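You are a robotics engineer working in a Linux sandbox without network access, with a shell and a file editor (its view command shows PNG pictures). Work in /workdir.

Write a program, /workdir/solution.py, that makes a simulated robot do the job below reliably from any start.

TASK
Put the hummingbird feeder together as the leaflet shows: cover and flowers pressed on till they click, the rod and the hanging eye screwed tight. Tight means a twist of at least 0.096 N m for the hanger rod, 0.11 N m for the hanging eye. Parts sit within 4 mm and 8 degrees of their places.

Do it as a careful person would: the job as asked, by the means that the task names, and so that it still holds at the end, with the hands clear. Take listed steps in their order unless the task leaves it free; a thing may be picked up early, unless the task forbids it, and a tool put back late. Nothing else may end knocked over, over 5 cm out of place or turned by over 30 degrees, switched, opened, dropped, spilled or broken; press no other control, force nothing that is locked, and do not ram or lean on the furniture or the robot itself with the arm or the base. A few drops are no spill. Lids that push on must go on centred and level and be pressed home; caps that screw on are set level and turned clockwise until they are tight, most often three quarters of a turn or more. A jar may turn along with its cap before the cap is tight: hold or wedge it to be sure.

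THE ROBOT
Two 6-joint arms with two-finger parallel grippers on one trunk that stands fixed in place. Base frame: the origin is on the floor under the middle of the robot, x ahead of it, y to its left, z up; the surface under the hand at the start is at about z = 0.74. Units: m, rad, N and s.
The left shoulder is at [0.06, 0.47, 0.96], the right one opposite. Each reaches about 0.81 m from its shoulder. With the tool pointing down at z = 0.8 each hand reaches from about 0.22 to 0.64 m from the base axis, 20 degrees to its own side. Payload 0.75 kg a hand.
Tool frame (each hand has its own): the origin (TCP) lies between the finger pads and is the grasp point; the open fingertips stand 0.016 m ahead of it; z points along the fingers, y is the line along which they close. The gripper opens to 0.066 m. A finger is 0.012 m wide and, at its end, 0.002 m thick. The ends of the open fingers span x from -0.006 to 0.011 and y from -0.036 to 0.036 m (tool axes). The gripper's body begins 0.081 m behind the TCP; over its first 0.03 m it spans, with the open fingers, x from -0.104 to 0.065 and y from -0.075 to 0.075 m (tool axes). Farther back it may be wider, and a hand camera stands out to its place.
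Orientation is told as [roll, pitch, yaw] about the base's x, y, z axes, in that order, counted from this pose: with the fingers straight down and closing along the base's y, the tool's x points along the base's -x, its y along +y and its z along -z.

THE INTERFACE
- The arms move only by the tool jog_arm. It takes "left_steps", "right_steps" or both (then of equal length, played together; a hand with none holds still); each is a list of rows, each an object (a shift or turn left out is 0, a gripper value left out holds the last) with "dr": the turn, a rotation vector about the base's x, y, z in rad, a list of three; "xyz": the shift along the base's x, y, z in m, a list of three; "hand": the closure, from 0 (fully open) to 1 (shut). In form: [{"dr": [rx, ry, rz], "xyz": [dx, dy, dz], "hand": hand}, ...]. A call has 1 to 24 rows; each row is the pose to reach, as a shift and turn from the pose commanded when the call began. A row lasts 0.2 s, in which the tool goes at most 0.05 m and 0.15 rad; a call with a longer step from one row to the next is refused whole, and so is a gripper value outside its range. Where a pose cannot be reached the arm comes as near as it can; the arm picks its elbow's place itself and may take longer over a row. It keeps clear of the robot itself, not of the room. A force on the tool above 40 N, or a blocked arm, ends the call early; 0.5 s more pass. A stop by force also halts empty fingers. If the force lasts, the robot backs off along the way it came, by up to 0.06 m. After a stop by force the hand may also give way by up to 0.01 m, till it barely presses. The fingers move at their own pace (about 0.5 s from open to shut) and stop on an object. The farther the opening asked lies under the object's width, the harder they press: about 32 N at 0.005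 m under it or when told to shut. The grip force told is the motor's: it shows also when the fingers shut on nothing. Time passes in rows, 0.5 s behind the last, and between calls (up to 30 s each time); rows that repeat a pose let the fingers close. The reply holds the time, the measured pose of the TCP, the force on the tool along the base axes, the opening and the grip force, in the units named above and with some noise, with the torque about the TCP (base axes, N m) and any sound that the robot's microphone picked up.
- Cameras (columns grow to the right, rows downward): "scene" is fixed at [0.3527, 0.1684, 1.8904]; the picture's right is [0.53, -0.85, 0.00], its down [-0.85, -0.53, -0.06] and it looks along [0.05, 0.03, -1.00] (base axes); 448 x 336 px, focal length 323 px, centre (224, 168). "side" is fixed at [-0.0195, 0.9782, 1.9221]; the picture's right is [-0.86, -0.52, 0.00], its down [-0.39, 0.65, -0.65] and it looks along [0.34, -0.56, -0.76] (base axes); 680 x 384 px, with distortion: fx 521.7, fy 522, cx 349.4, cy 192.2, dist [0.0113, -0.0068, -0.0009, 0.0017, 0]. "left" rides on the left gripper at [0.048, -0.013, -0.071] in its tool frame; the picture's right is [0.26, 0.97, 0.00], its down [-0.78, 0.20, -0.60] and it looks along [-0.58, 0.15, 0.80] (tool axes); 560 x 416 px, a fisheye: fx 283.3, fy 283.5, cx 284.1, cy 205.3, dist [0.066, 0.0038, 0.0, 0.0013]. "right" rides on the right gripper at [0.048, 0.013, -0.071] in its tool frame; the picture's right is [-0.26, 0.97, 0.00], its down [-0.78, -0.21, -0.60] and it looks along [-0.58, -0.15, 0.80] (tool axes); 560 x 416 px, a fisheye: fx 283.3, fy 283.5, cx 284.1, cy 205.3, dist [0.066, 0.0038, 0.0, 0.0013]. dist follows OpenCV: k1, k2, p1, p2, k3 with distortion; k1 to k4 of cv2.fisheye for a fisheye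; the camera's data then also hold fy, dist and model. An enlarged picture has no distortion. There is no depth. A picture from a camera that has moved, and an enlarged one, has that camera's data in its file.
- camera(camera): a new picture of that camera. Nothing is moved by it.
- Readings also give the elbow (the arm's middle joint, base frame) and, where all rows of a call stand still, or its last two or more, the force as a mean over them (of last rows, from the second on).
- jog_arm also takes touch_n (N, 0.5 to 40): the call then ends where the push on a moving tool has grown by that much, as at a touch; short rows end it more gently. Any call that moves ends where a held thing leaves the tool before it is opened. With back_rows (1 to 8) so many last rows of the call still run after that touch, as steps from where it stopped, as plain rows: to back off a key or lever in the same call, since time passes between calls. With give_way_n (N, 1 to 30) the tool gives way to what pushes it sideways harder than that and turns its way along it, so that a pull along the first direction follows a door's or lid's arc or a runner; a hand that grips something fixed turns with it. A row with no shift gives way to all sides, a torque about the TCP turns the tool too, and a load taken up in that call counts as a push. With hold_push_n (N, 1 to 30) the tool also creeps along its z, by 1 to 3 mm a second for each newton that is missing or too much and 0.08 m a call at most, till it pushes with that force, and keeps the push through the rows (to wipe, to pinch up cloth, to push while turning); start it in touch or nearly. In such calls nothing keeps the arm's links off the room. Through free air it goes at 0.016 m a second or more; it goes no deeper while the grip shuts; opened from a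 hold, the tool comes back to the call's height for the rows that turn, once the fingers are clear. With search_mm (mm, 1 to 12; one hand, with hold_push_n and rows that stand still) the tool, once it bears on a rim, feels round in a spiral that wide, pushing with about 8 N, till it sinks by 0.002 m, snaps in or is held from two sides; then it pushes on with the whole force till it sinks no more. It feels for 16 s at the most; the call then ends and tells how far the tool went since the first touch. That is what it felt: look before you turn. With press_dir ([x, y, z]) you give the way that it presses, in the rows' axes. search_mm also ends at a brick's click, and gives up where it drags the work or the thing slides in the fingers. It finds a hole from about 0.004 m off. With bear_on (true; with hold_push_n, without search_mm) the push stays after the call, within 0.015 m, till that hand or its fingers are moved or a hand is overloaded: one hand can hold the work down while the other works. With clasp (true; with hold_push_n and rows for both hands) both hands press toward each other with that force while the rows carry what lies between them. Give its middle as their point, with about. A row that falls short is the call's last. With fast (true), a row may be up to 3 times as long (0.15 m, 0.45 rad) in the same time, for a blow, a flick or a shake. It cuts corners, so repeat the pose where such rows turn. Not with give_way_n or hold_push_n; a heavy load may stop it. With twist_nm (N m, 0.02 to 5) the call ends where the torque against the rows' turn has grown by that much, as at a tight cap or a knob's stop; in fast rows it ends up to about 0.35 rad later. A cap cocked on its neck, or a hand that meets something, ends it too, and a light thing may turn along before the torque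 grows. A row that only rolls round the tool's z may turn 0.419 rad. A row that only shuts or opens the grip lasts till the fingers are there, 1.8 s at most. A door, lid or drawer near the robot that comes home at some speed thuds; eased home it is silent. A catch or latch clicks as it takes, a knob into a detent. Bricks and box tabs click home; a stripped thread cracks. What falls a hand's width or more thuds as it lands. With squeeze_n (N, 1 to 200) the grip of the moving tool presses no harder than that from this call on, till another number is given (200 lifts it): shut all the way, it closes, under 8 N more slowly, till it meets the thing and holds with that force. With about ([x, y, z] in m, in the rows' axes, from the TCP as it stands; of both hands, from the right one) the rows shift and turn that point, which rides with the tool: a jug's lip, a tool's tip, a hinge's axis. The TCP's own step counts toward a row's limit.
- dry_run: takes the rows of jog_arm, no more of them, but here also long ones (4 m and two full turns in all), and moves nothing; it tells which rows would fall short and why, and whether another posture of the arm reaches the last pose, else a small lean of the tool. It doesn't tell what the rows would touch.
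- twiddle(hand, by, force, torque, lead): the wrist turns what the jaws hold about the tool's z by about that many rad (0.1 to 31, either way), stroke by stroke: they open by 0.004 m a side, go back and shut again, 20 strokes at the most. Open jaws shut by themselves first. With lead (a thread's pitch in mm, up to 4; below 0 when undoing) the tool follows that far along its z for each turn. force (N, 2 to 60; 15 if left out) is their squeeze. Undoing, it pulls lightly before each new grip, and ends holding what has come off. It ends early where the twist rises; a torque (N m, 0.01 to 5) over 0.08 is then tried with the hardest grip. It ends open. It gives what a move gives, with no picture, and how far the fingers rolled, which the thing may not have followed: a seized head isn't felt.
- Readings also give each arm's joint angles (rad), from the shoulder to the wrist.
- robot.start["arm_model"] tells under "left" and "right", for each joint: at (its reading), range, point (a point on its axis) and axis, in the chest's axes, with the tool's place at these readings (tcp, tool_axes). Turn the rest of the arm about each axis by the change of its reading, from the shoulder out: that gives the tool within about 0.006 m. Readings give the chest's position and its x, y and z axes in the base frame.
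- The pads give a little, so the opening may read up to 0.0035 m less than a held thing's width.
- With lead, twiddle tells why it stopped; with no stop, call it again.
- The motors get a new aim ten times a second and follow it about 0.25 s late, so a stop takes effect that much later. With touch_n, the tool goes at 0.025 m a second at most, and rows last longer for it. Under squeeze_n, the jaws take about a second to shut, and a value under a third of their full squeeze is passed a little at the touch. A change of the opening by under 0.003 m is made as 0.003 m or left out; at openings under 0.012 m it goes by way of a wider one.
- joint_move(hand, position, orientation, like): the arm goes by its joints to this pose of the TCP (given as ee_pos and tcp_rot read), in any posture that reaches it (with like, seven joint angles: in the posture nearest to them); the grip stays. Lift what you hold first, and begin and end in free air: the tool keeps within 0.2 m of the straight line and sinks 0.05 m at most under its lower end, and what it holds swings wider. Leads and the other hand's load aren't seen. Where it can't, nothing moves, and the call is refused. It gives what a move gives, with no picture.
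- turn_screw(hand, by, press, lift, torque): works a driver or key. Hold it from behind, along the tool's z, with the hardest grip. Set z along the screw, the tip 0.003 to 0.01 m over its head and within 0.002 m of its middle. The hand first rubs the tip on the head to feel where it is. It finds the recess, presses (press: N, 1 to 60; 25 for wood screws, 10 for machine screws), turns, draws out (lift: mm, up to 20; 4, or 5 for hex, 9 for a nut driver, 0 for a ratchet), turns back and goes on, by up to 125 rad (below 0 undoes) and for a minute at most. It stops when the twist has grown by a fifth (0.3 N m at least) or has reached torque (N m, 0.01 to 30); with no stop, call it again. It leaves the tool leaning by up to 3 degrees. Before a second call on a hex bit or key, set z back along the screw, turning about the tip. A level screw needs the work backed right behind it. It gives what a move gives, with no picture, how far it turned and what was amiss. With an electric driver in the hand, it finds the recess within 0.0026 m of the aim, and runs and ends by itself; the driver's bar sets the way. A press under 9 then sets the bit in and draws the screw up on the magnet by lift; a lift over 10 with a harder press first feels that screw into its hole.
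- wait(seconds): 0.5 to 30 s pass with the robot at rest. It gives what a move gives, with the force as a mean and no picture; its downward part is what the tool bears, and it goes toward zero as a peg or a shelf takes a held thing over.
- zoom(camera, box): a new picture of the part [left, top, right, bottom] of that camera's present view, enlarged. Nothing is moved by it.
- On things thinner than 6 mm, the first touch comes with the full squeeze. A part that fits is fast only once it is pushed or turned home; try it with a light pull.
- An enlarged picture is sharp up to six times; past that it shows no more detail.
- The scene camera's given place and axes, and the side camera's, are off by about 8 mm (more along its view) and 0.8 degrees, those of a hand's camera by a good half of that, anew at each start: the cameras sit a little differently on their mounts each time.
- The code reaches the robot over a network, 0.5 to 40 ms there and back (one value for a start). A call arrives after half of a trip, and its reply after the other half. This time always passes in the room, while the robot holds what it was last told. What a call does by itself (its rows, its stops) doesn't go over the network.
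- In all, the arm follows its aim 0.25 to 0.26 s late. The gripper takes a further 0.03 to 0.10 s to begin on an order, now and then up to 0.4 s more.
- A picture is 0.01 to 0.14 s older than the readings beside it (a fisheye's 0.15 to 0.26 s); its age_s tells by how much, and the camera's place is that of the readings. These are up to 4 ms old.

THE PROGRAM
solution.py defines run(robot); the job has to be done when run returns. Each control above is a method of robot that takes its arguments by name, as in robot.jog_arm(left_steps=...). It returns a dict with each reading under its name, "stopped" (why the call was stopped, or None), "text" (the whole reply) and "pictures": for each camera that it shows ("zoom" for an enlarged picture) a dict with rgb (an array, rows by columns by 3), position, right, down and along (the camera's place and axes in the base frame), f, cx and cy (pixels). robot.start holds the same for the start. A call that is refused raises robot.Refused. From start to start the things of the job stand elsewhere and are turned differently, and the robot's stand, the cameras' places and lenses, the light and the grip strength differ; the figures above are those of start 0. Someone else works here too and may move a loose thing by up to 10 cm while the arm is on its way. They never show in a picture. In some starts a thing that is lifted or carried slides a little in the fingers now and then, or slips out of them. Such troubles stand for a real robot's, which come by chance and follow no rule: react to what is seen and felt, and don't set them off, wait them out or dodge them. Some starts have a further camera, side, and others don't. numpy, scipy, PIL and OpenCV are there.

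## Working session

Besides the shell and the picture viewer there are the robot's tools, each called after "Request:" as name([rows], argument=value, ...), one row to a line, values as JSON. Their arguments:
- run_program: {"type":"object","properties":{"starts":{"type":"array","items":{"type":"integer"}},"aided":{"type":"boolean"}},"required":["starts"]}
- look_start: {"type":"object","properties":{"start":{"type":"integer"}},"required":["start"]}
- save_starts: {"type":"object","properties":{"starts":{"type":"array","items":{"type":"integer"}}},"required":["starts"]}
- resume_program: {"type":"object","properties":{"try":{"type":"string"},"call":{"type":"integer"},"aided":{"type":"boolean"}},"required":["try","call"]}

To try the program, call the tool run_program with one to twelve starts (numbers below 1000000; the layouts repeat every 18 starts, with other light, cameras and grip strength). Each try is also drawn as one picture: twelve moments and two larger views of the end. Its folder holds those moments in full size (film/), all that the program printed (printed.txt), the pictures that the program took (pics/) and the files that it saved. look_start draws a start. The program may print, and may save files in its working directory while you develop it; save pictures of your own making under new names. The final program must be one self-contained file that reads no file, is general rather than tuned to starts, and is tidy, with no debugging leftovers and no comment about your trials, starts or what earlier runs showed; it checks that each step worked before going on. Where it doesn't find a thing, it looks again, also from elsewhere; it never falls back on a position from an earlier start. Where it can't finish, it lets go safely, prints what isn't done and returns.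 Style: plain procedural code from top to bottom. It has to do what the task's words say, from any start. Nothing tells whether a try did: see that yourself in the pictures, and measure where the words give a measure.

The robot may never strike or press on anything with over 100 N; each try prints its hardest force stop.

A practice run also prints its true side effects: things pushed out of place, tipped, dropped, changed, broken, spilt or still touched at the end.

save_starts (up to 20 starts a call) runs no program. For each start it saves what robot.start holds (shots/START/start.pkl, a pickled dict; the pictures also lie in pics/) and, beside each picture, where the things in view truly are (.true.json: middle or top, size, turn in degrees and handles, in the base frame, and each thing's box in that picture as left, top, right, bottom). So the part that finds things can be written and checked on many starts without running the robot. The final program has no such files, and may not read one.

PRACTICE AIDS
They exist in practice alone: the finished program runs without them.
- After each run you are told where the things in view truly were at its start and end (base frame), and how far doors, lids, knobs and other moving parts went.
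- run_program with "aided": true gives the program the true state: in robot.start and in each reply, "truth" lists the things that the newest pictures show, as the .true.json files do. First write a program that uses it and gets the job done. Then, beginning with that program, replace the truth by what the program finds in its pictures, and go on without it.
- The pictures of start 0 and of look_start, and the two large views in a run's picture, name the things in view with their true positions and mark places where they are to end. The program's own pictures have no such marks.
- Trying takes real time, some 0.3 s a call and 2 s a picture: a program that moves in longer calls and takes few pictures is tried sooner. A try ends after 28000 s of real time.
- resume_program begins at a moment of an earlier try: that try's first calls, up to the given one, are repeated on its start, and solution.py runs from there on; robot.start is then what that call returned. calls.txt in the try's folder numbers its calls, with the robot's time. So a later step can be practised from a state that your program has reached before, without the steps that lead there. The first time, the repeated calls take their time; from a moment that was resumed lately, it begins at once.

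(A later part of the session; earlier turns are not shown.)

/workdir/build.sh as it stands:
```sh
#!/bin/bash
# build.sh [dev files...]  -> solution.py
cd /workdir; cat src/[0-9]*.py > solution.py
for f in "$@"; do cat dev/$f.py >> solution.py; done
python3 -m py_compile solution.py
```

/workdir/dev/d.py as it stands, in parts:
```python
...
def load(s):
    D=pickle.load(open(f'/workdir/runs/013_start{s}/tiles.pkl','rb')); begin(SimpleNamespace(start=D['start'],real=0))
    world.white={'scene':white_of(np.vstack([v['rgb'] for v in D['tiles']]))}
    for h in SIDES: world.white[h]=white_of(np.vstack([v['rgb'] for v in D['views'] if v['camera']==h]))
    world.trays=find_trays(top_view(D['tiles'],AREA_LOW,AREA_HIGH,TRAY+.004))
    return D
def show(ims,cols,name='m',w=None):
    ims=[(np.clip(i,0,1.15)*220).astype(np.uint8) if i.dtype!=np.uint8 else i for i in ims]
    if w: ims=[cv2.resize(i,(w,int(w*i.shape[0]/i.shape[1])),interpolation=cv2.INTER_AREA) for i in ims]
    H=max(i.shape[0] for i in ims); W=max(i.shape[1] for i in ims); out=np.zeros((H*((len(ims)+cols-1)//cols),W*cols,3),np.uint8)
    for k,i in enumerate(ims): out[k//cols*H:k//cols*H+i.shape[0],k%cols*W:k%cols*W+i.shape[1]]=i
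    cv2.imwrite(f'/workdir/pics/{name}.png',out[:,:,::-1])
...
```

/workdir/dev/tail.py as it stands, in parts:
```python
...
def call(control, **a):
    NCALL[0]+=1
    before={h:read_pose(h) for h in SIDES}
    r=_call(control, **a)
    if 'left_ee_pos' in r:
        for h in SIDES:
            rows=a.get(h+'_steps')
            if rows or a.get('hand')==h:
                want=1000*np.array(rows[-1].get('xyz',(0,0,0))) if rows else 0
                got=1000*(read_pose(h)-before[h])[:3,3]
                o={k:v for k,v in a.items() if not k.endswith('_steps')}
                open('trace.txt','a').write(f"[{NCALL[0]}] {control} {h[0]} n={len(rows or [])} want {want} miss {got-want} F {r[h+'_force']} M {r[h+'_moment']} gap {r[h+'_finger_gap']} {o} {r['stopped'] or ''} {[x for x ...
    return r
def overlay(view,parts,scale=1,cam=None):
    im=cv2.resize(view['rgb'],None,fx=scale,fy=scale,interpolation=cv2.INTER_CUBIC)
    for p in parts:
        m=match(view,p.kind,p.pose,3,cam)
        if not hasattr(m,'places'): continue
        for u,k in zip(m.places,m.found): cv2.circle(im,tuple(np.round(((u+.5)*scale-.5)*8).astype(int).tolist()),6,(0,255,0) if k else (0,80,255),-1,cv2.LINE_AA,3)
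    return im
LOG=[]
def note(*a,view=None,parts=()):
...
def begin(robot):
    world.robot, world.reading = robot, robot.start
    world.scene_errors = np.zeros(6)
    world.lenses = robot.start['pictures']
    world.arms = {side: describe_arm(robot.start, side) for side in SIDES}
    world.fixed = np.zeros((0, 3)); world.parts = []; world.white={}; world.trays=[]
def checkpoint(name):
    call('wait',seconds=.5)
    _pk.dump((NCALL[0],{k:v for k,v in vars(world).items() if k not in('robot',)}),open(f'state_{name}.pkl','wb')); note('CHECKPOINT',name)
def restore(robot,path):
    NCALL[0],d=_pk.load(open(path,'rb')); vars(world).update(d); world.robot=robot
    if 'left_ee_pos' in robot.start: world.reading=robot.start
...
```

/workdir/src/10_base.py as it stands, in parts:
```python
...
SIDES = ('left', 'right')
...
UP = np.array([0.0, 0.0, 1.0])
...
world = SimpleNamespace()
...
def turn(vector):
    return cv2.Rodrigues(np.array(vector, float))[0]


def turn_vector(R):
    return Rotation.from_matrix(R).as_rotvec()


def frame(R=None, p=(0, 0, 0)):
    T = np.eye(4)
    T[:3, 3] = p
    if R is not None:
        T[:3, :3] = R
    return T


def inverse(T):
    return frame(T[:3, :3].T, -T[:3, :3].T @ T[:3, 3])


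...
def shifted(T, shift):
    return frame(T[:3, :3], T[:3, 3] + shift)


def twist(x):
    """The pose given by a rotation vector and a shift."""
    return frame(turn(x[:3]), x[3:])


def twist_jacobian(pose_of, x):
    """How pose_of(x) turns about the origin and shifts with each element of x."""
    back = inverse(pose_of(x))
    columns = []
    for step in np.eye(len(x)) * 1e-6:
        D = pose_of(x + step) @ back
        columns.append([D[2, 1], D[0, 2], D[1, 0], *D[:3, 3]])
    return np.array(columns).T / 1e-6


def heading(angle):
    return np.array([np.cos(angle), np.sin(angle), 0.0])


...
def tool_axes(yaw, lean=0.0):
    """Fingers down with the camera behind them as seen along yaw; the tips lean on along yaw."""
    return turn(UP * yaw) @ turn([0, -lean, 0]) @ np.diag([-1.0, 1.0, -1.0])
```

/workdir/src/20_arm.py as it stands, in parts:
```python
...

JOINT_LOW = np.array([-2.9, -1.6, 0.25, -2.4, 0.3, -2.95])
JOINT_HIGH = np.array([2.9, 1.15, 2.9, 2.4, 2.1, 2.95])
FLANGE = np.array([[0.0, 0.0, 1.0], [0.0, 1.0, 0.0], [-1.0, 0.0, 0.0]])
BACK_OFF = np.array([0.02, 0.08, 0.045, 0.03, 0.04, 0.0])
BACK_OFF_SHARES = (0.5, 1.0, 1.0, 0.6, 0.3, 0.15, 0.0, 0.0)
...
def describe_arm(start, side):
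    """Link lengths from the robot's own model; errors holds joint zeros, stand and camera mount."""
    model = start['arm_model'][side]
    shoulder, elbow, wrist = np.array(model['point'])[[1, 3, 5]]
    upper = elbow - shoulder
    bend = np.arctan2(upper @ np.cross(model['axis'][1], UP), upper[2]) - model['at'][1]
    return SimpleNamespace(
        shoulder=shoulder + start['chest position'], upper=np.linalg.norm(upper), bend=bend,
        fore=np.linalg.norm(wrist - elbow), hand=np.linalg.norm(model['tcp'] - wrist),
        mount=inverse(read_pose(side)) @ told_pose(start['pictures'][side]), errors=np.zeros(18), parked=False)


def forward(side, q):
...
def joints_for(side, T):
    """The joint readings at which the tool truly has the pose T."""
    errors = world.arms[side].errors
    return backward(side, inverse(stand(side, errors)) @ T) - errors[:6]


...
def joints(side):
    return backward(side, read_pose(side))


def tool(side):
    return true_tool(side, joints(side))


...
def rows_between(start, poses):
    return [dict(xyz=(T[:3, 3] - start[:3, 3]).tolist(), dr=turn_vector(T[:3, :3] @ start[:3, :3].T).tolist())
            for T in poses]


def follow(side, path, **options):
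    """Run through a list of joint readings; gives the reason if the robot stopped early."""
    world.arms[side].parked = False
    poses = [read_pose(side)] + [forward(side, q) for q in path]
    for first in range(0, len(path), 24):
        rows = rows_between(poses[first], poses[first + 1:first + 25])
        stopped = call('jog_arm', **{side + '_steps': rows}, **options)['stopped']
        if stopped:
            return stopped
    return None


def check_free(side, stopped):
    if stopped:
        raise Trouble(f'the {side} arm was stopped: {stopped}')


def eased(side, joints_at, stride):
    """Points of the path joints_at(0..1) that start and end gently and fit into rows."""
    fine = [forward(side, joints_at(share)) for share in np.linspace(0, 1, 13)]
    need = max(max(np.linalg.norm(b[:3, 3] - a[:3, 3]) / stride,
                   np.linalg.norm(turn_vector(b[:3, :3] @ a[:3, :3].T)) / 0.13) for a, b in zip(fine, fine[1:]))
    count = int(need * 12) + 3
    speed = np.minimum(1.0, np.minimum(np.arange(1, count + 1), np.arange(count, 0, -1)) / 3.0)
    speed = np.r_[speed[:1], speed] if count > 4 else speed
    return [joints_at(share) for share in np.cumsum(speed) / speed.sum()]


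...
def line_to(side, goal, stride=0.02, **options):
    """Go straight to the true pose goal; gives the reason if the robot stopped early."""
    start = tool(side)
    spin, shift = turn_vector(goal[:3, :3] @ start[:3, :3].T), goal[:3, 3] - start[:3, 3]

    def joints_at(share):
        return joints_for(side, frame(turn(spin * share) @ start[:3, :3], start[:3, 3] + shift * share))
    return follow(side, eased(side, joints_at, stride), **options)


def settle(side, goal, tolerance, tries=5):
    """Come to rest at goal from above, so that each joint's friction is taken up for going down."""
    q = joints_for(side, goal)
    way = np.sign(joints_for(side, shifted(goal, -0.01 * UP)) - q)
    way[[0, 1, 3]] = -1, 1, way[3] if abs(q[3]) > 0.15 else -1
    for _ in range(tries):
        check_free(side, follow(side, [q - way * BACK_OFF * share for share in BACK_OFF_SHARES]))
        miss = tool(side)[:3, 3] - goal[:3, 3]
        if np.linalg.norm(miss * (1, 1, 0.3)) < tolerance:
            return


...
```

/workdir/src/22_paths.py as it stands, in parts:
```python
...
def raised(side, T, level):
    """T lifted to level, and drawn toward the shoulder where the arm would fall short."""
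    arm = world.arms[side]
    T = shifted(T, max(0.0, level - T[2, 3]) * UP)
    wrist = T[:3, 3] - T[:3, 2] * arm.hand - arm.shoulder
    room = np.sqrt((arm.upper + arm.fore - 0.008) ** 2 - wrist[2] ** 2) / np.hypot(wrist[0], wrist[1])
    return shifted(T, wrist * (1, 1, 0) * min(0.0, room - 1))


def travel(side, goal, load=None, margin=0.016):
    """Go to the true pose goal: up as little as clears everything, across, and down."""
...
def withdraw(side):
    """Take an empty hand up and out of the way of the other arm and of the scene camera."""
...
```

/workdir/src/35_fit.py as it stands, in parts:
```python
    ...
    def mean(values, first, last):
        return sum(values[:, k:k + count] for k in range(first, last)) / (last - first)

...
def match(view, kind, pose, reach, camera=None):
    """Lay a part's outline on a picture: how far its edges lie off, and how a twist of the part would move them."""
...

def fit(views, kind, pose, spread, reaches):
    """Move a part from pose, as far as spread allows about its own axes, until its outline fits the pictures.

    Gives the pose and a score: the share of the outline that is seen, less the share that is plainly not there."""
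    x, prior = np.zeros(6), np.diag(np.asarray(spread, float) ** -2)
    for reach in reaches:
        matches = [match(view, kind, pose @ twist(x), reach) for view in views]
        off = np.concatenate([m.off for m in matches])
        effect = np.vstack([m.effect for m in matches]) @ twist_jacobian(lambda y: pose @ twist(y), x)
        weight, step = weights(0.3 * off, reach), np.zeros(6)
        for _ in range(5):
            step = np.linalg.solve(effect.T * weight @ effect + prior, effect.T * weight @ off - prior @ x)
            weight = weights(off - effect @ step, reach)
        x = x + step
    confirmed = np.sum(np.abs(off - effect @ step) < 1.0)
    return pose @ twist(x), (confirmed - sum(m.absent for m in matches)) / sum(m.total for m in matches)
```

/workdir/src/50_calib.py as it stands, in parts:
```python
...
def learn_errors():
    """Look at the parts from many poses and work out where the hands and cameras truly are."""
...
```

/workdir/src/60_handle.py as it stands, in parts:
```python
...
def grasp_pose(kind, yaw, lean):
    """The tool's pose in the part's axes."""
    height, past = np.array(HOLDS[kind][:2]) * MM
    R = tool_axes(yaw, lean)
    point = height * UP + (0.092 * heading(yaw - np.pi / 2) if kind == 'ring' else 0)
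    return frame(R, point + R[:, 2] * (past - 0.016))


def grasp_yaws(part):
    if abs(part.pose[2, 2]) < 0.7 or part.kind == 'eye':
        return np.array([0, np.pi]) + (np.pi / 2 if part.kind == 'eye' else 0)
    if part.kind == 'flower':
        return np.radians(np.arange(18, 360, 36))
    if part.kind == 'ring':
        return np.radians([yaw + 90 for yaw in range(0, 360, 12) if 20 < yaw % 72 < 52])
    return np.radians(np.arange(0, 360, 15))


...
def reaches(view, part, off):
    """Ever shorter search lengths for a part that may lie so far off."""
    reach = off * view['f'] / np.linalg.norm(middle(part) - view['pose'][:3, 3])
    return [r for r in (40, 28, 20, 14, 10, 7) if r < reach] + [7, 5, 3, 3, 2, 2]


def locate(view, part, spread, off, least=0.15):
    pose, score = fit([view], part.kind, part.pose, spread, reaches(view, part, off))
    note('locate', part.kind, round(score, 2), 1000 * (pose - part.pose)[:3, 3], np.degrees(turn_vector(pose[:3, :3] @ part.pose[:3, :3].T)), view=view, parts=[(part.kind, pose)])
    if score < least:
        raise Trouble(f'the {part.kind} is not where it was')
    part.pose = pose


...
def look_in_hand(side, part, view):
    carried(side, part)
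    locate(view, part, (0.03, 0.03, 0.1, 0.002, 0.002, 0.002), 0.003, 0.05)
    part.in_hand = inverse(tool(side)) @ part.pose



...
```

```bash
cd /workdir && cut -c1-200 runs/016_start0/trace.txt; grep -n "bowl" runs/016_start0/log.txt
```

```text
[79] jog_arm l n=1 want [0 0 0] miss [0. 0. 0.] F [0.9, 0.8, 0.0] M [-0.01, 0.02, 0.0] gap 0.0659 {'squeeze_n': 200}  []
[80] jog_arm l n=24 want [ 319.42 -404.8  -248.88] miss [-4.92  2.3   0.28] F [-9.9, 4.5, 1.2] M [0.06, 0.22, 0.03] gap 0.0659 {}  []
[82] jog_arm l n=1 want [0 0 0] miss [0.7 0.  0. ] F [-5.0, 2.9, 1.3] M [0.04, 0.22, 0.02] gap 0.034 {'squeeze_n': 200}  []
[83] jog_arm l n=8 want [  4.46  -1.99 -26.01] miss [ 1.94 -1.01  1.21] F [2.2, -1.3, 3.9] M [0.13, 0.17, -0.05] gap 0.034 {}  []
[84] jog_arm l n=8 want [-1.94  1.01 -1.21] miss [0.74 0.69 0.91] F [2.4, -1.5, 3.9] M [0.12, 0.17, 0.03] gap 0.034 {}  []
[85] jog_arm l n=8 want [-0.74 -0.69 -0.91] miss [ 0.24 -0.51 -0.19] F [-0.1, 0.8, 3.1] M [0.09, 0.12, 0.01] gap 0.034 {}  []
[86] jog_arm l n=8 want [ -0.12  -0.06 -19.81] miss [-0.28 -0.04  0.61] F [2.2, -0.1, 2.8] M [0.09, 0.22, 0.01] gap 0.034 {'touch_n': 8}  []
[87] jog_arm l n=1 want [0 0 0] miss [-0.2 -0.3 -0.8] F [-1.0, 0.7, 5.2] M [0.13, 0.06, -0.08] gap 0.0165 {'squeeze_n': 200}  []
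[88] jog_arm l n=4 want [ 0.18  0.09 29.99] miss [-10.28   3.51 -28.39] F [-1.2, -0.2, -5.4] M [-0.11, -0.2, 0.0] gap 0.0162 {}  []
[90] jog_arm l n=3 want [ 0.08  0.03 14.99] miss [ 1.52 -0.33  0.51] F [-1.0, 0.5, -6.2] M [-0.12, -0.23, 0.0] gap 0.0162 {}  []
[91] jog_arm l n=10 want [-121.34  -45.87    3.02] miss [ 5.24 -0.63 11.28] F [9.4, -5.2, -4.1] M [0.11, 0.21, 0.01] gap 0.0162 {}  []
[92] jog_arm l n=8 want [ -4.91   1.24 -25.53] miss [ 5.91 -2.44 18.43] F [1.9, -1.6, 1.6] M [0.16, 0.17, -0.06] gap 0.0162 {}  []
[93] jog_arm l n=6 want [ -0.12  -0.08 -11.99] miss [-1.18 -0.22 -1.31] F [0.5, 1.2, 1.0] M [0.06, -0.04, -0.02] gap 0.0162 {'touch_n': 4}  []
[94] jog_arm l n=1 want [0 0 0] miss [ 0.1  0.4 -0.2] F [0.9, -0.1, 2.7] M [0.08, 0.23, 0.04] gap 0.0343 {'squeeze_n': 200}  []
[95] jog_arm l n=6 want [ 0.46  0.27 44.95] miss [ -7.16   3.63 -17.65] F [-0.6, 1.0, -4.9] M [-0.14, -0.24, -0.02] gap 0.0343 {}  []
[98] jog_arm l n=1 want [0 0 0] miss [ 0.3 -0.6  0.2] F [-0.7, 0.6, -4.4] M [-0.07, -0.21, -0.02] gap 0.0659 {'squeeze_n': 200}  []
[99] jog_arm l n=14 want [ 83.65 273.94  -2.71] miss [ 2.85 -6.04 13.91] F [-9.0, -1.0, 0.4] M [0.04, -0.19, -0.04] gap 0.0659 {}  []
[101] jog_arm l n=1 want [0 0 0] miss [0.2 0.4 0. ] F [-3.2, -0.2, 1.9] M [-0.02, 0.15, 0.06] gap 0.0178 {'squeeze_n': 200}  []
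[102] jog_arm l n=8 want [ -3.25   5.52 -38.55] miss [2.95 2.98 4.75] F [0.2, 1.2, 2.5] M [0.02, 0.03, -0.05] gap 0.0178 {}  []
[103] jog_arm l n=8 want [-2.95 -2.98 -4.75] miss [-1.05 -0.82 -0.15] F [2.3, 0.4, 3.5] M [0.03, 0.24, -0.04] gap 0.0178 {}  []
[104] jog_arm l n=8 want [1.05 0.82 0.15] miss [1.05 0.38 1.05] F [1.5, 0.0, 2.7] M [0.02, 0.23, -0.05] gap 0.0178 {}  []
[105] jog_arm l n=9 want [ -0.04  -0.22 -21.05] miss [-0.66 -0.88 -1.45] F [0.5, 0.1, 2.8] M [0.0, 0.25, 0.01] gap 0.0178 {'touch_n': 8}  []
[106] jog_arm l n=1 want [0 0 0] miss [ 0.6  0.1 -0.1] F [2.9, 1.6, 4.6] M [-0.02, 0.33, -0.04] gap 0.0024 {'squeeze_n': 200}  []
[107] jog_arm l n=4 want [ 0.1   0.47 44.96] miss [-10.4   -1.27 -19.76] F [-0.4, 0.4, -6.0] M [-0.02, -0.29, 0.04] gap 0.0024 {}  []
[108] jog_arm l n=20 want [-129.17 -344.98   21.95] miss [8.17 5.98 3.85] F [7.3, -6.3, -3.1] M [0.01, 0.03, -0.03] gap 0.0024 {}  []
2:[81] locate bowl 0.62 [ 0.4   0.43 -0.75] [ 0.07 -0.03  0.01] v0081_1
6:[89] locate bowl 0.36 [ 1.21 -0.68  0.14] [-0.46 -2.52 -0.03] v0089_2
8:[95] bowl [435.76 241.81 751.16]
9:[96] locate bowl 0.67 [-0.74  0.35  0.21] [-0.03 -0.06 -0.  ] v0096_3
10:[97] CHECKPOINT bowl
```

```bash
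cd /workdir && cat >> dev/d.py <<'E'
import glob
def state(run,name):
    restore(SimpleNamespace(start={},real=0),glob.glob(f'/workdir/runs/{run}*/state_{name}.pkl')[0])
def shot(run,n):
    return pickle.load(open(sorted(glob.glob(f'/workdir/runs/{run}*/v{n:04d}_*.pkl'))[0],'rb'))
def P(kind,pose): return SimpleNamespace(kind=kind,pose=pose)
def rel(A,B):
    D=inverse(A)@B; return 1000*D[:3,3], np.degrees(turn_vector(D[:3,:3]))
E
cat > dev/t5.py <<'E'
from d import *
state('016','bowl')
v,parts,tools=shot('016',109); T=tools['left']
G=grasp_pose('ring',7.016223593017205,0); pose=T@inverse(G)
best=[]
for rx in (-.2,0,.2):
  for rz in (-.3,-.15,0,.15,.3):
    p0=T@twist(np.array([0,rx,rz,0,0,0]))@inverse(G)
    best.append(fit([v],'ring',p0,(.1,.1,.1,.005,.005,.005),(28,20,14,10,7,5,3,3,2)))
best.sort(key=lambda b:-b[1])
for p,s in best[:4]: print(s,rel(T,p@G), 1000*p[:3,3],p[:3,2])
show([overlay(v,[P('ring',best[0][0])],2)],1)
E
python3 dev/t5.py
```

```text
0.18142857142857144 (array([-0.2934, -1.0916, -0.0117]), array([ 0.2047,  0.1982, -5.9988])) [434.3117 252.5864 791.5998] [0.0287 0.03   0.9991]
0.18 (array([-0.2772, -1.1658, -0.135 ]), array([ 0.2296,  0.2632, -5.9942])) [434.2364 252.5467 791.6916] [0.0298 0.0296 0.9991]
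0.17857142857142858 (array([-0.2859, -1.1478, -0.134 ]), array([ 0.2372,  0.245 , -6.0073])) [434.2406 252.5604 791.6765] [0.0296 0.0299 0.9991]
0.17857142857142858 (array([-0.2935, -1.1249, -0.0476]), array([ 0.2071,  0.2263, -5.9917])) [434.292  252.5609 791.6355] [0.0291 0.0297 0.9991]
```

```bash
cd /workdir && python3 - <<'E'
p='src/20_arm.py'; s=open(p).read()
a=s.index("def follow("); b=s.index("def check_free")
s=s[:a]+'''def aims_along(side, path):
    """What to tell the joints so that they run along path: each has to be led by its play."""
    arm = world.arms[side]
    here = anchor = joints(side)
    lead, aims = arm.lead, []
    for q in path:
        moved = np.abs(q - anchor) > 0.0015
        new = np.where(moved, np.sign(q - anchor) * arm.play, lead)
        if np.abs(new - lead).max() > 0.012:
            aims.append(here + new)
        aims.append(q + new)
        here, lead, anchor = q, new, np.where(moved, q, anchor)
    return aims, lead


def follow(side, path, **options):
    """Run through a list of joint readings; gives the reason if the robot stopped early."""
    arm = world.arms[side]
    aims, lead = aims_along(side, path)
    poses = [forward(side, joints(side) + arm.lead)]
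    for q in aims:
        start, end = poses[-1], forward(side, q)
        count = int(max(np.linalg.norm(end[:3, 3] - start[:3, 3]) / 0.048, turn_between(start, end) / 0.145)) + 1
        poses += [between(start, end, (k + 1) / count) for k in range(count)]
    arm.parked, arm.lead = False, lead
    for first in range(0, len(poses) - 1, 24):
        rows = rows_between(poses[first], poses[first + 1:first + 25])
        stopped = call('jog_arm', **{side + '_steps': rows}, **options)['stopped']
        if stopped:
            arm.lead = np.zeros(6)
            return stopped
    return None


'''+s[b:]
s=s.replace("errors=np.zeros(18), parked=False)","errors=np.zeros(18),\n        play=PLAY.copy(), lead=np.zeros(6), parked=False)")
s=s.replace("BACK_OFF = np.array([0.02, 0.08, 0.045, 0.03, 0.04, 0.0])","PLAY = np.array([0.004, 0.02, 0.008, 0.004, 0.004, 0.004])\nBACK_OFF = np.array([0.012, 0.04, 0.03, 0.02, 0.03, 0.0])")
s=s.replace("""    need = max(max(np.linalg.norm(b[:3, 3] - a[:3, 3]) / stride,
                   np.linalg.norm(turn_vector(b[:3, :3] @ a[:3, :3].T)) / 0.13) for a, b in zip(fine, fine[1:]))""","""    need = max(max(np.linalg.norm(b[:3, 3] - a[:3, 3]) / stride, turn_between(a, b) / 0.13)
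               for a, b in zip(fine, fine[1:]))""")
a=s.index("    start = tool(side)\n    spin, shift"); b=s.index("def settle")
s=s[:a]+'''    start = tool(side)
    return follow(side, eased(side, lambda share: joints_for(side, between(start, goal, share)), stride), **options)


'''+s[b:]
open(p,'w').write(s)
p='src/10_base.py'; s=open(p).read()
s=s.replace("def heading(angle):",'''def between(A, B, share):
    spin = turn_vector(B[:3, :3] @ A[:3, :3].T)
    return frame(turn(spin * share) @ A[:3, :3], A[:3, 3] + (B[:3, 3] - A[:3, 3]) * share)


def turn_between(A, B):
    return np.linalg.norm(turn_vector(B[:3, :3] @ A[:3, :3].T))


def heading(angle):''')
open(p,'w').write(s)
p='src/35_fit.py'; s=open(p).read()
s=s.replace('''def fit(views, kind, pose, spread, reaches):
    """Move a part from pose, as far as spread allows about its own axes, until its outline fits the pictures.
''','''def fit(views, kind, pose, spread, reaches, pivot=None):
    """Move a part from pose, as far as spread allows about pivot's axes or its own, until its outline fits.
''')
s=s.replace("""    for reach in reaches:
        matches = [match(view, kind, pose @ twist(x), reach) for view in views]""","""    pivot = pose if pivot is None else pivot

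    def pose_of(y):
        return pivot @ twist(y) @ inverse(pivot) @ pose
    for reach in reaches:
        matches = [match(view, kind, pose_of(x), reach) for view in views]""")
s=s.replace("twist_jacobian(lambda y: pose @ twist(y), x)\n        weight, step","twist_jacobian(pose_of, x)\n        weight, step").replace("return pose @ twist(x), (confirmed","return pose_of(x), (confirmed")
open(p,'w').write(s)
p='src/60_handle.py'; s=open(p).read()
s=s.replace("for yaw in range(0, 360, 12) if 20 < yaw % 72 < 52]","for yaw in range(6, 360, 12) if 20 < yaw % 72 < 52]")
s=s.replace("def locate(view, part, spread, off, least=0.15):\n    pose, score = fit([view], part.kind, part.pose, spread, reaches(view, part, off))","def locate(view, part, spread, off, least=0.15, pivot=None):\n    pose, score = fit([view], part.kind, part.pose, spread, reaches(view, part, off), pivot)")
s=s.replace("locate(view, part, (0.03, 0.03, 0.1, 0.002, 0.002, 0.002), 0.003, 0.05)","locate(view, part, (0.02, 0.05, 0.1, 0.002, 0.0005, 0.001), 0.006, 0.05, tool(side) @ frame(None, (0, 0, 0.01)))")
open(p,'w').write(s)
p='dev/tail.py'; s=open(p).read()
s=s.replace("def overlay(","""_follow=follow
def follow(side,path,**o):
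    arm=world.arms[side]; q0=joints(side); l0=arm.lead.copy(); aims,lead=aims_along(side,path)
    st=_follow(side,path,**o)
    if getattr(world.robot,'real',1): _pk.dump(dict(n=NCALL[0],side=side,q0=q0,l0=l0,aim=aims[-1],lead=lead,q1=joints(side),goal=path[-1],F=world.reading[side+'_force'],M=world.reading[side+'_moment'],st=st,o=o),open('moves.pkl','ab'))
    return st
def overlay(""",1)
s=s.replace("want=1000*np.array(rows[-1].get('xyz',(0,0,0))) if rows else 0","want=1000*np.array(rows[-1].get('xyz',(0,0,0))) if rows else np.zeros(3)").replace("want {want} miss {got-want}","want {want} got {got}")
open(p,'w').write(s)
E
cat > dev/r1.py <<'E'
def run(robot):
    begin(robot)
    learn_errors()
    checkpoint('cal')
    for side,sg in (('left',1),('right',-1)):
        for r in (.33,.45,.56):
            p=world.arms[side].shoulder+r*heading(-sg*.7); p[2]=.87
            T=frame(tool_axes(-sg*.7),p)
            travel(side,T)
            for d in ((0,0,-.03),(0,0,.03),(0,0,-.03),(.02,0,0),(-.02,0,0),(0,.02,0),(0,-.02,0),(0,0,.01),(0,0,-.01)):
                G=shifted(tool(side),d); line_to(side,G); note(side,r,d,1000*(tool(side)-G)[:3,3])
            for k in range(3):
                G=shifted(T,(.003*k,0,-.02)); settle(side,G,1,1); note('settle',1000*(tool(side)-G)[:3,3])
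        withdraw(side)
E
./build.sh tail r1
```

```text
(no output)
```

Request:
run_program(starts=[0,6])

```text
start 0: the program crashed; ended at 130 s after 62 calls; force stops 0; side effects: none; picture: runs/017_start0/film.png
truly, at the start (base frame, m): nectar bowl middle [0.559, 0.286, 0.757], turned -135.0 degrees; perch ring middle [0.45, 0.585, 0.751], turned -90.0 degrees; ant moat middle [0.693, -0.178, 0.752], turned 27.0 degrees; feeder cover middle [0.565, 0.023, 0.757], turned -94.0 degrees; feeding flower middle [0.364, 0.07, 0.754], turned -90.0 degrees; feeding flower middle [0.364, 0.008, 0.754], turned -90.0 degrees; feeding flower middle [0.364, -0.054, 0.754], turned -90.0 degrees; feeding flower middle [0.447, 0.099, 0.754], turned -168.0 degrees; feeding flower middle [0.55, 0.13, 0.75], turned 11.0 degrees; hanger rod middle [0.618, 0.606, 0.753], turned -180.0 degrees; hanging eye middle [0.422, -0.117, 0.765], turned -90.0 degrees; cream parts tray middle [0.482, -0.025, 0.747], turned -90.0 degrees
truly, at the end (base frame, m): nectar bowl middle [0.559, 0.286, 0.757], turned -135.0 degrees; perch ring middle [0.45, 0.585, 0.751], turned -90.0 degrees; ant moat middle [0.693, -0.178, 0.752], turned 27.0 degrees; feeder cover middle [0.565, 0.023, 0.757], turned -94.0 degrees; feeding flower middle [0.364, 0.07, 0.754], turned -90.0 degrees; feeding flower middle [0.364, 0.008, 0.754], turned -90.0 degrees; feeding flower middle [0.364, -0.054, 0.754], turned -90.0 degrees; feeding flower middle [0.447, 0.099, 0.754], turned -168.0 degrees; feeding flower middle [0.55, 0.13, 0.75], turned 11.0 degrees; hanger rod middle [0.618, 0.606, 0.753], turned -180.0 degrees; hanging eye middle [0.422, -0.117, 0.765], turned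 -90.0 degrees; cream parts tray middle [0.482, -0.025, 0.747], turned -90.0 degrees; cream parts tray middle [0.49, 0.596, 0.747], turned -90.0 degrees
truly, parts that move: trash can lid turns from 0 (shut) to 94 (open) degrees: -0 at the start, -0 to -0 on the way, -0 at the end
Traceback (most recent call last):
  File "solution.py", line 1157, in run
    learn_errors()
    ~~~~~~~~~~~~^^
  File "solution.py", line 929, in learn_errors
    travel(side, T, margin=0.04)
    ~~~~~~^^^^^^^^^^^^^^^^^^^^^^
  File "solution.py", line 356, in travel
    check_free(side, line_to(side, goal, 0.025))
    ~~~~~~~~~~^^^^^^^^^^^^^^^^^^^^^^^^^^^^^^^^^^
  File "solution.py", line 234, in check_free
    raise Trouble(f'the {side} arm was stopped: {stopped}')
<run_path>.Trouble: the right arm was stopped: stopped in row 6 (right hand): the arm was blocked; the commanded pose is now the measured one

start 6: the program ran to its end; ended at 303 s after 160 calls; force stops 0; side effects: none; picture: runs/017_start6/film.png
truly, at the start (base frame, m): nectar bowl middle [0.492, 0.148, 0.757], turned -17.0 degrees; perch ring middle [0.484, 0.414, 0.751], turned -97.0 degrees; ant moat middle [0.637, -0.236, 0.756], turned -46.0 degrees; feeder cover middle [0.593, -0.106, 0.757], turned 109.0 degrees; feeding flower middle [0.407, -0.05, 0.754], turned -85.0 degrees; feeding flower middle [0.413, -0.112, 0.754], turned -85.0 degrees; feeding flower middle [0.419, -0.173, 0.754], turned -85.0 degrees; feeding flower middle [0.61, 0.056, 0.75], turned 160.0 degrees; feeding flower middle [0.533, 0.026, 0.75], turned 64.0 degrees; hanger rod middle [0.654, 0.414, 0.753], turned 173.0 degrees; hanging eye middle [0.483, -0.231, 0.765], turned -85.0 degrees; cream parts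 tray middle [0.534, -0.133, 0.747], turned -85.0 degrees; cream parts tray middle [0.525, 0.42, 0.747], turned -97.0 degrees; teal t-shirt middle [0.706, 0.799, 0.777], its own corners (two of the hem, then the upper outer ends) [[0.623, 0.79, 0.746], [0.693, 0.804, 0.745], [0.752, 0.702, 0.745], [0.647, 0.874, 0.745]], the middle of its top edge [0.794, 0.774, 0.746], 20% lying open; small white wash tub middle [0.707, 0.785, 0.782], turned -90.0 degrees
truly, at the end (base frame, m): nectar bowl middle [0.492, 0.148, 0.757], turned -17.0 degrees; perch ring middle [0.484, 0.414, 0.751], turned -97.0 degrees; ant moat middle [0.637, -0.236, 0.756], turned -46.0 degrees; feeder cover middle [0.593, -0.106, 0.757], turned 109.0 degrees; feeding flower middle [0.407, -0.05, 0.754], turned -85.0 degrees; feeding flower middle [0.413, -0.112, 0.754], turned -85.0 degrees; feeding flower middle [0.419, -0.173, 0.754], turned -85.0 degrees; feeding flower middle [0.61, 0.056, 0.75], turned 160.0 degrees; feeding flower middle [0.533, 0.026, 0.75], turned 64.0 degrees; hanger rod middle [0.654, 0.414, 0.753], turned 173.0 degrees; hanging eye middle [0.483, -0.231, 0.765], turned -85.0 degrees
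```

```bash
cd /workdir && cat >> dev/d.py <<'E'
def moves(run):
    out=[]; f=open(glob.glob(f'/workdir/runs/{run}*/moves.pkl')[0],'rb')
    while True:
        try: out.append(pickle.load(f))
        except EOFError: return out
E
tail -4 runs/017_start0/trace.txt | cut -c1-330; cat > dev/t6.py <<'E'
from d import *
np.set_printoptions(precision=3,suppress=True,linewidth=170)
for m in moves('017_start0')[-3:]: print(m['n'],m['q0'],m['goal'],m['q1'])
np.set_printoptions(precision=1,suppress=True,linewidth=170)
for run in ('017_start0','017_start6'):
    M=moves(run)
    for side in SIDES:
        rows=[m for m in M if m['side']==side and not m['st']]
        out=[]
        for j in range(6):
            d=[np.sign(m['lead'][j])*(m['aim'][j]-m['q1'][j])/2+PLAY[j]/2 for m in rows if m['l0'][j]*m['lead'][j]<0]
            same=[m['goal'][j]-m['q1'][j] for m in rows if m['l0'][j]*m['lead'][j]>0]
            out.append('%.1f+-%.1f (%.1f)'%(1000*np.median(d),1000*np.std(d),1000*np.std(same)))
        print(run,side,out)
E
python3 dev/t6.py; tail -73 runs/017_start6/log.txt | head -37
```

```text
[57] jog_arm r n=10 want [ -4.96 -29.5  -12.31] got [  6.6 -17.4   6.3] F [12.4, 10.5, 6.7] M [0.1, -0.16, -0.16] gap 0.0659 {}  []
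[59] jog_arm r n=18 want [ 190.2  -182.32  -33.75] got [ 188.9 -179.   -25.1] F [20.5, 9.4, 8.0] M [-0.07, 0.22, 0.03] gap 0.0659 {}  []
[61] jog_arm r n=21 want [-357.3   259.29  -38.97] got [-348.1  278.3   -0.1] F [-1.0, -4.7, -1.3] M [0.21, -0.01, 0.1] gap 0.0659 {}  []
[62] jog_arm r n=7 want [ -5.89 -23.02 -53.35] got [ 1.1 -0.5  0. ] F [-1.5, -5.1, -0.7] M [-0.17, 0.15, -0.06] gap 0.0659 {} stopped in row 6 (right hand): the arm was blocked; the commanded pose is now the measured one ['stops so far: 1', 'stopped in row 6 (right hand): the arm was blocked; the commanded pose is now the measur
59 [0.651 1.082 0.356 0.601 1.681 1.426] [0.361 0.877 0.825 0.242 1.024 2.556] [0.4   1.083 0.353 0.086 1.412 2.62 ]
61 [0.4   1.083 0.353 0.086 1.412 2.62 ] [ 1.387  0.81   1.175 -0.845  1.16   2.193] [ 1.277  1.079  0.379 -0.38   1.665  1.727]
62 [ 1.277  1.079  0.379 -0.38   1.665  1.727] [ 1.387  0.834  1.182 -0.856  1.139  2.219] [ 1.278  1.079  0.38  -0.389  1.664  1.731]
017_start0 left ['5.5+-4.1 (12.3)', '12.6+-5.8 (23.5)', '8.6+-13.4 (32.9)', '8.6+-8.4 (75.1)', '2.4+-12.8 (24.7)', '2.0+-39.4 (16.5)']
017_start0 right ['7.4+-20.8 (14.1)', '15.7+-23.7 (112.9)', '8.1+-42.8 (263.6)', '-0.2+-36.6 (170.2)', '4.7+-33.7 (195.2)', '-21.4+-102.9 (58.5)']
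017_start6 left ['3.5+-4.3 (3.7)', '18.9+-10.5 (11.1)', '9.2+-15.9 (23.0)', '6.4+-13.7 (6.5)', '5.6+-5.1 (27.6)', '4.0+-6.5 (23.9)']
017_start6 right ['3.3+-2.9 (8.6)', '23.5+-8.7 (13.1)', '6.4+-16.8 (29.0)', '0.2+-10.9 (15.7)', '4.5+-8.8 (31.4)', '-0.1+-5.7 (25.1)']
[76] CHECKPOINT cal
[78] left 0.33 (0, 0, -0.03) [-1.1  -0.05  2.66]
[79] left 0.33 (0, 0, 0.03) [ 1.88 -2.32  2.5 ]
[80] left 0.33 (0, 0, -0.03) [-1.05  1.64 -1.8 ]
[81] left 0.33 (0.02, 0, 0) [-0.23 -0.15 -2.3 ]
[82] left 0.33 (-0.02, 0, 0) [1.81 0.99 4.96]
[83] left 0.33 (0, 0.02, 0) [ 0.64 -0.78  0.83]
[84] left 0.33 (0, -0.02, 0) [-4.05  1.52 -5.01]
[85] left 0.33 (0, 0, 0.01) [ 1.5  -2.72  2.94]
[86] left 0.33 (0, 0, -0.01) [-0.41  0.17 -3.55]
[87] settle [1.05 0.9  1.64]
[88] settle [-0.85 -0.29 -1.87]
[89] settle [ 1.02  0.77 -0.07]
[91] left 0.45 (0, 0, -0.03) [-0.87  0.39  2.41]
[92] left 0.45 (0, 0, 0.03) [ 2.05 -1.65  0.49]
[93] left 0.45 (0, 0, -0.03) [-0.97  0.94 -1.08]
[94] left 0.45 (0.02, 0, 0) [ 1.75  1.21 -2.13]
[95] left 0.45 (-0.02, 0, 0) [ 0.43 -1.99  3.55]
[96] left 0.45 (0, 0.02, 0) [-0.44  0.88  0.33]
[97] left 0.45 (0, -0.02, 0) [-1.63  1.62 -2.55]
[98] left 0.45 (0, 0, 0.01) [ 1.12 -2.32  0.17]
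[99] left 0.45 (0, 0, -0.01) [-0.33  0.52  0.42]
[100] settle [-0.93 -2.15  0.04]
[101] settle [ 0.96  1.62 -0.52]
[102] settle [0.42 0.47 0.16]
[104] left 0.56 (0, 0, -0.03) [-1.38  0.54  2.24]
[105] left 0.56 (0, 0, 0.03) [-0.38  0.65 -3.86]
[106] left 0.56 (0, 0, -0.03) [ 0.67 -0.43  3.32]
[107] left 0.56 (0.02, 0, 0) [ 1.47  2.52 -1.01]
[108] left 0.56 (-0.02, 0, 0) [ 0.12 -2.44 -1.36]
[109] left 0.56 (0, 0.02, 0) [-0.76  1.02 -0.47]
[110] left 0.56 (0, -0.02, 0) [-1.31 -0.85  2.3 ]
[111] left 0.56 (0, 0, 0.01) [ 0.78 -1.61 -0.41]
[112] left 0.56 (0, 0, -0.01) [-1.18  1.44  0.38]
[113] settle [ 1.73 -0.09 -1.65]
[114] settle [-0.96  1.52 -0.04]
[115] settle [-0.93 -2.16  2.6 ]
```

```bash
cd /workdir && cat > dev/t6.py <<'E'
from d import *
state('014','cal')
np.set_printoptions(precision=3,suppress=True,linewidth=170)
for m in moves('017_start0'):
    if m['n']>36 and m['n']<60: print(m['n'],m['side'][0],m['goal'],np.round(1000*(m['q1']-m['goal'])), np.round(1000*(forward(m['side'],m['q1'])-forward(m['side'],m['goal']))[:3,3]))
E
python3 dev/t6.py; grep -n "short\|reach" runs/017_start0/trace.txt | cut -c1-420 | head -5
```

```text
39 l [ 0.9   -0.261  1.85   0.     1.553  0.   ] [ -6.  23. -22.  -0.  21.  -9.] [3. 1. 0.]
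41 r [ 0.146  0.906  0.814  0.531  1.173 -0.957] [-7. 28.  3.  7.  1. -6.] [ -2.  -3. -18.]
43 r [ 0.489  0.808  1.222  0.891  1.16  -1.331] [-3. -4.  8. 10. -3. -5.] [ 0. -1.  1.]
45 r [ 0.157  0.754  1.365  0.953  0.679 -1.054] [  2.   4.  -7. -35.  -5.  38.] [ 1. -2. -3.]
47 r [ 0.159  0.731  1.352  0.888  0.695 -0.976] [ 0.  0. -3. -8.  1. -2.] [ 0. -1.  0.]
49 r [ 1.01   0.547  1.514 -0.616  0.528 -1.57 ] [ -13.   11.  -57.  146.   70. -179.] [0. 0. 2.]
51 r [ 1.263  0.972  0.622 -0.586  1.463 -1.156] [  6.  13. -15. -28.  11.  -2.] [ 1.  0. -0.]
53 r [ 1.209  1.044  0.566 -0.599  1.47   1.271] [   1.  158. -308.   -7.  167.  -79.] [ 1.  1. -2.]
55 r [0.706 0.986 0.578 0.52  1.487 2.054] [   4.   92. -228.  -25.  146.  104.] [ 1. -1. 11.]
57 r [0.645 0.823 0.921 0.62  1.343 1.211] [   6.  259. -564.  -19.  338.  215.] [11. 12. 18.]
59 r [0.361 0.877 0.825 0.242 1.024 2.556] [  39.  206. -471. -156.  388.   64.] [-1.  1.  9.]
```

```bash
cd /workdir && cat > dev/t6.py <<'E'
from d import *
state('014','cal')
np.set_printoptions(precision=3,suppress=True,linewidth=170)
a=world.arms['right']; print(a.upper,a.fore,a.bend,a.hand)
def far(q): T=forward('right',q); return np.linalg.norm(T[:3,3]-T[:3,2]*a.hand-a.shoulder)
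for m in moves('017_start0'):
    if m['n']>49: print(m['n'],round(far(m['goal']),4),round(far(m['q1']),4),m['l0'],m['lead'],rel(forward('right',m['goal']),forward('right',m['q1'])),m['F'])
E
python3 dev/t6.py; sed -n '/^\[5[0-9]/p' runs/017_start0/trace.txt | cut -c1-200
```

```text
0.30583853583222637 0.3000067665903554 0.19593631562870567 0.19972047967096415
51 0.5922 0.5931 [ 0.004 -0.02   0.008 -0.004 -0.004 -0.004] [ 0.004  0.02  -0.008 -0.004  0.004  0.004] (array([ 0.651, -0.624,  0.973]), array([ 0.296,  1.576, -0.518])) [-5.3, -17.7, -1.6]
53 0.5955 0.6056 [ 0.004  0.02  -0.008 -0.004  0.004  0.004] [-0.004  0.02  -0.008  0.004 -0.004  0.004] (array([-0.135,  1.699,  1.744]), array([2.491, 0.402, 0.273])) [-1.0, -4.7, 1.9]
55 0.5948 0.604 [-0.004  0.02  -0.008  0.004 -0.004  0.004] [-0.004 -0.02   0.008  0.004 -0.004  0.004] (array([  4.468,  -0.584, -10.296]), array([ 0.799, -2.049,  1.971])) [7.1, 5.2, 2.0]
57 0.5665 0.6039 [-0.004 -0.02   0.008  0.004 -0.004  0.004] [-0.004 -0.02   0.008  0.004 -0.004 -0.004] (array([  7.514,  19.862, -11.928]), array([5.109, 0.831, 1.977])) [12.4, 10.5, 6.7]
59 0.5761 0.604 [-0.004 -0.02   0.008  0.004 -0.004 -0.004] [-0.004 -0.02   0.008 -0.004 -0.004  0.004] (array([ 4.02 , -1.631, -7.875]), array([-1.718, -9.914, -3.836])) [20.5, 9.4, 8.0]
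61 0.5347 0.6033 [-0.004 -0.02   0.008 -0.004 -0.004  0.004] [ 0.004 -0.02   0.008 -0.004 -0.004 -0.004] (array([-17.134,  34.103, -23.446]), array([14.793, 18.48 ,  0.219])) [-1.0, -4.7, -1.3]
62 0.5337 0.6033 [ 0.004 -0.02   0.008 -0.004 -0.004 -0.004] [ 0.004 -0.02   0.008 -0.004 -0.004  0.004] (array([-27.509,  38.448, -33.443]), array([14.786, 17.928,  0.319])) [-1.5, -5.1, -0.7]
[51] jog_arm r n=11 want [-74.38  71.78  -3.85] got [-73.4  72.5  14.1] F [-5.3, -17.7, -1.6] M [0.16, 0.0, 0.14] gap 0.0659 {}  []
[53] jog_arm r n=24 want [ 34.13 -14.45 -24.86] got [ 32.  -12.1 -25.5] F [-1.0, -4.7, 1.9] M [0.18, 0.01, 0.15] gap 0.0659 {}  []
[55] jog_arm r n=20 want [ 73.93 -60.33  43.89] got [ 75.2 -61.1  35. ] F [7.1, 5.2, 2.0] M [-0.19, 0.07, 0.07] gap 0.0659 {}  []
[57] jog_arm r n=10 want [ -4.96 -29.5  -12.31] got [  6.6 -17.4   6.3] F [12.4, 10.5, 6.7] M [0.1, -0.16, -0.16] gap 0.0659 {}  []
[59] jog_arm r n=18 want [ 190.2  -182.32  -33.75] got [ 188.9 -179.   -25.1] F [20.5, 9.4, 8.0] M [-0.07, 0.22, 0.03] gap 0.0659 {}  []
```

```bash
cd /workdir && python3 - <<'E'
p='src/20_arm.py'; s=open(p).read()
s=s.replace("JOINT_LOW = np.array([-2.9, -1.6, 0.25,","JOINT_LOW = np.array([-2.9, -1.6, 0.64,")
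s=s.replace("""    arm.parked, arm.lead = False, lead
""","""    turned_back = (arm.lead * lead < 0) & (np.abs(path[-1] - joints(side)).max() < 0.3)
    arm.parked, arm.lead = False, lead
""")
s=s.replace("""            return stopped
    return None


def check_free""","""            return stopped
    arm.play += turned_back * np.clip(0.15 * np.sign(lead) * (path[-1] - joints(side)), -0.2 * PLAY, 0.2 * PLAY)
    arm.play = np.clip(arm.play, 0.4 * PLAY, 2 * PLAY)
    arm.lead = np.sign(lead) * arm.play
    return None


def check_free""")
s=s.replace("""    for _ in range(tries):
        check_free(side, follow(side, [q - way * BACK_OFF * share for share in BACK_OFF_SHARES]))
""","""    for count in range(tries):
        aim = q + (joints(side) - q) * (0.5 if count > 1 else 0.0)
        check_free(side, follow(side, [aim - way * BACK_OFF * share for share in BACK_OFF_SHARES]))
""")
open(p,'w').write(s)
p='src/22_paths.py'; s=open(p).read()
s=s.replace("arm.upper + arm.fore - 0.008","arm.upper + arm.fore - 0.02")
open(p,'w').write(s)
E
cat > dev/r3.py <<'E'
def run(robot):
    global BACK_OFF_SHARES
    restore(robot,'/workdir/runs/014_start0/state_cal.pkl')
    for a in world.arms.values(): a.play=PLAY.copy(); a.lead=np.zeros(6)
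    side,sg='left',1
    for r in (.38,.53):
        p=world.arms[side].shoulder+r*heading(-sg*.7); p[2]=.85
        T=frame(tool_axes(-sg*.7),p)
        travel(side,T)
        for d in ((0,0,-.03),(0,0,.03),(0,0,-.03),(0,0,.03),(0,0,-.03),(0,0,.03),(0,0,-.03)):
            G=shifted(tool(side),d); line_to(side,G); note(side,r,d,1000*(tool(side)-G)[:3,3],1000*world.arms[side].play)
        for sh in [(0.5, 1.0, 1.0, 0.6, 0.3, 0.15, 0.0, 0.0),(.5,.5,.4,.3,.2,.1,.05,0,0),(1,1,.5,0,0)]:
            BACK_OFF_SHARES=sh; q=joints_for(side,T); out=[]
            way=np.array([-1,1,-1,-1,1,0]); way = np.sign(joints_for(side, shifted(T, -0.01 * UP)) - q); way[[0,1,3]]=-1,1,-1
            settle(side,T,0,2)
            for k in range(8):
                aim=joints(side); follow(side,[aim - way * BACK_OFF * share for share in sh]); out.append(np.r_[1000*(joints(side)-q),1000*(tool(side)-T)[:3,3]])
            note(r,sh,'\n',np.std(out,0),np.mean(out,0))
    print('\n'.join(LOG))
E
./build.sh tail r3
```

```text
(no output)
```

Request:
resume_program(try="014_start0", call=78)

```text
start 0: the program ran to its end; ended at 327 s after 76 calls; force stops 0; side effects: none; picture: runs/018_start0/film.png
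truly, at the start (base frame, m): nectar bowl middle [0.559, 0.286, 0.757], turned -135.0 degrees; perch ring middle [0.45, 0.585, 0.751], turned -90.0 degrees; ant moat middle [0.693, -0.178, 0.752], turned 27.0 degrees; feeder cover middle [0.565, 0.023, 0.757], turned -94.0 degrees; feeding flower middle [0.364, 0.07, 0.754], turned -90.0 degrees; feeding flower middle [0.364, 0.008, 0.754], turned -90.0 degrees; feeding flower middle [0.364, -0.054, 0.754], turned -90.0 degrees; feeding flower middle [0.447, 0.099, 0.754], turned -168.0 degrees; feeding flower middle [0.55, 0.13, 0.75], turned 11.0 degrees; hanger rod middle [0.618, 0.606, 0.753], turned -180.0 degrees; hanging eye middle [0.422, -0.117, 0.765], turned -90.0 degrees; cream parts tray middle [0.482, -0.025, 0.747], turned -90.0 degrees
truly, at the end (base frame, m): nectar bowl middle [0.559, 0.286, 0.757], turned -135.0 degrees; perch ring middle [0.45, 0.585, 0.751], turned -90.0 degrees; ant moat middle [0.693, -0.178, 0.752], turned 27.0 degrees; feeder cover middle [0.565, 0.023, 0.757], turned -94.0 degrees; feeding flower middle [0.364, 0.07, 0.754], turned -90.0 degrees; feeding flower middle [0.364, 0.008, 0.754], turned -90.0 degrees; feeding flower middle [0.364, -0.054, 0.754], turned -90.0 degrees; feeding flower middle [0.447, 0.099, 0.754], turned -168.0 degrees; feeding flower middle [0.55, 0.13, 0.75], turned 11.0 degrees; hanger rod middle [0.618, 0.606, 0.753], turned -180.0 degrees; hanging eye middle [0.422, -0.117, 0.765], turned -90.0 degrees; cream parts tray middle [0.482, -0.025, 0.747], turned -90.0 degrees; hummingbird feeder leaflet middle [0.814, 0.287, 0.873], turned -92.0 degrees; brown parts tray middle [0.647, -0.099, 0.537], turned -90.0 degrees
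[80] left 0.38 (0, 0, -0.03) [ 0.11 -0.91  1.78] [ 4. 20.  8.  4.  4.  4.]
[81] left 0.38 (0, 0, 0.03) [ 1.4  -2.23  2.73] [ 4.   19.3   7.39  4.    4.33  4.  ]
[82] left 0.38 (0, 0, -0.03) [-1.2   1.38 -1.45] [ 4.   19.09  6.75  4.    4.26  4.  ]
[83] left 0.38 (0, 0, 0.03) [ 1.   -0.93 -0.14] [ 4.   19.82  5.69  4.    3.65  4.  ]
[84] left 0.38 (0, 0, -0.03) [-0.28  0.42  0.96] [ 4.   20.61  4.97  4.    3.14  4.  ]
[85] left 0.38 (0, 0, 0.03) [-0.32  0.1   0.03] [ 4.   20.4   5.3   4.    3.41  4.  ]
[86] left 0.38 (0, 0, -0.03) [ 0.11 -0.   -1.04] [ 4.   19.78  5.64  4.    3.6   4.  ]
[96] 0.38 (0.5, 1.0, 1.0, 0.6, 0.3, 0.15, 0.0, 0.0) 
 [1.36 1.71 2.66 2.94 3.22 3.82 0.42 0.25 0.42] [-1.59 -1.66 -0.49 -0.48  2.32  3.58 -0.52 -0.45  0.75]
[106] 0.38 (0.5, 0.5, 0.4, 0.3, 0.2, 0.1, 0.05, 0, 0) 
 [1.01 1.74 3.11 2.6  3.18 2.91 0.4  0.53 0.58] [-0.24 -0.52  1.31  0.2  -2.12 -6.78 -0.05 -0.03 -0.12]
[116] 0.38 (1, 1, 0.5, 0, 0) 
 [1.42 2.1  3.08 2.78 3.22 2.24 0.58 0.5  0.45] [ 1.17 -3.31  4.77  2.76 -1.78 -3.02 -0.25  1.39  0.11]
[118] left 0.53 (0, 0, -0.03) [0.39 0.09 2.18] [ 4.   19.78  6.52  3.2   4.4   1.6 ]
[119] left 0.53 (0, 0, 0.03) [ 0.21  0.   -2.78] [ 4.   20.52  6.62  3.2   5.08  1.6 ]
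[120] left 0.53 (0, 0, -0.03) [-1.16  0.8   1.09] [ 4.   22.29  5.02  3.2   4.28  1.6 ]
[121] left 0.53 (0, 0, 0.03) [ 2.06 -1.38 -0.09] [ 4.   24.28  3.42  3.2   3.48  1.6 ]
[122] left 0.53 (0, 0, -0.03) [-1.29  0.96 -0.81] [ 4.   24.73  3.2   3.2   2.96  1.6 ]
[123] left 0.53 (0, 0, 0.03) [ 0.5  -0.56  0.41] [ 4.   24.49  3.42  3.2   3.71  1.6 ]
[124] left 0.53 (0, 0, -0.03) [ 0.22 -0.22 -0.4 ] [ 4.   24.02  4.11  3.2   4.22  1.6 ]
[134] 0.53 (0.5, 1.0, 1.0, 0.6, 0.3, 0.15, 0.0, 0.0) 
 [1.16 1.51 2.49 1.47 1.77 1.69 0.52 0.35 0.5 ] [ 1.04 -3.32  7.08 -1.   -3.16  3.46 -0.58  0.97 -0.26]
[144] 0.53 (0.5, 0.5, 0.4, 0.3, 0.2, 0.1, 0.05, 0, 0) 
 [0.81 2.62 3.59 2.11 3.04 1.25 0.43 0.57 1.28] [ 0.48  0.27  1.45 -2.58 -0.1   4.39 -0.48  0.1  -0.56]
[154] 0.53 (1, 1, 0.5, 0, 0) 
 [1.69 2.13 4.98 2.5  4.81 1.89 0.64 0.67 0.56] [-0.8   3.71 -3.93  1.33  2.25  0.15  0.11 -0.32 -0.85]
```

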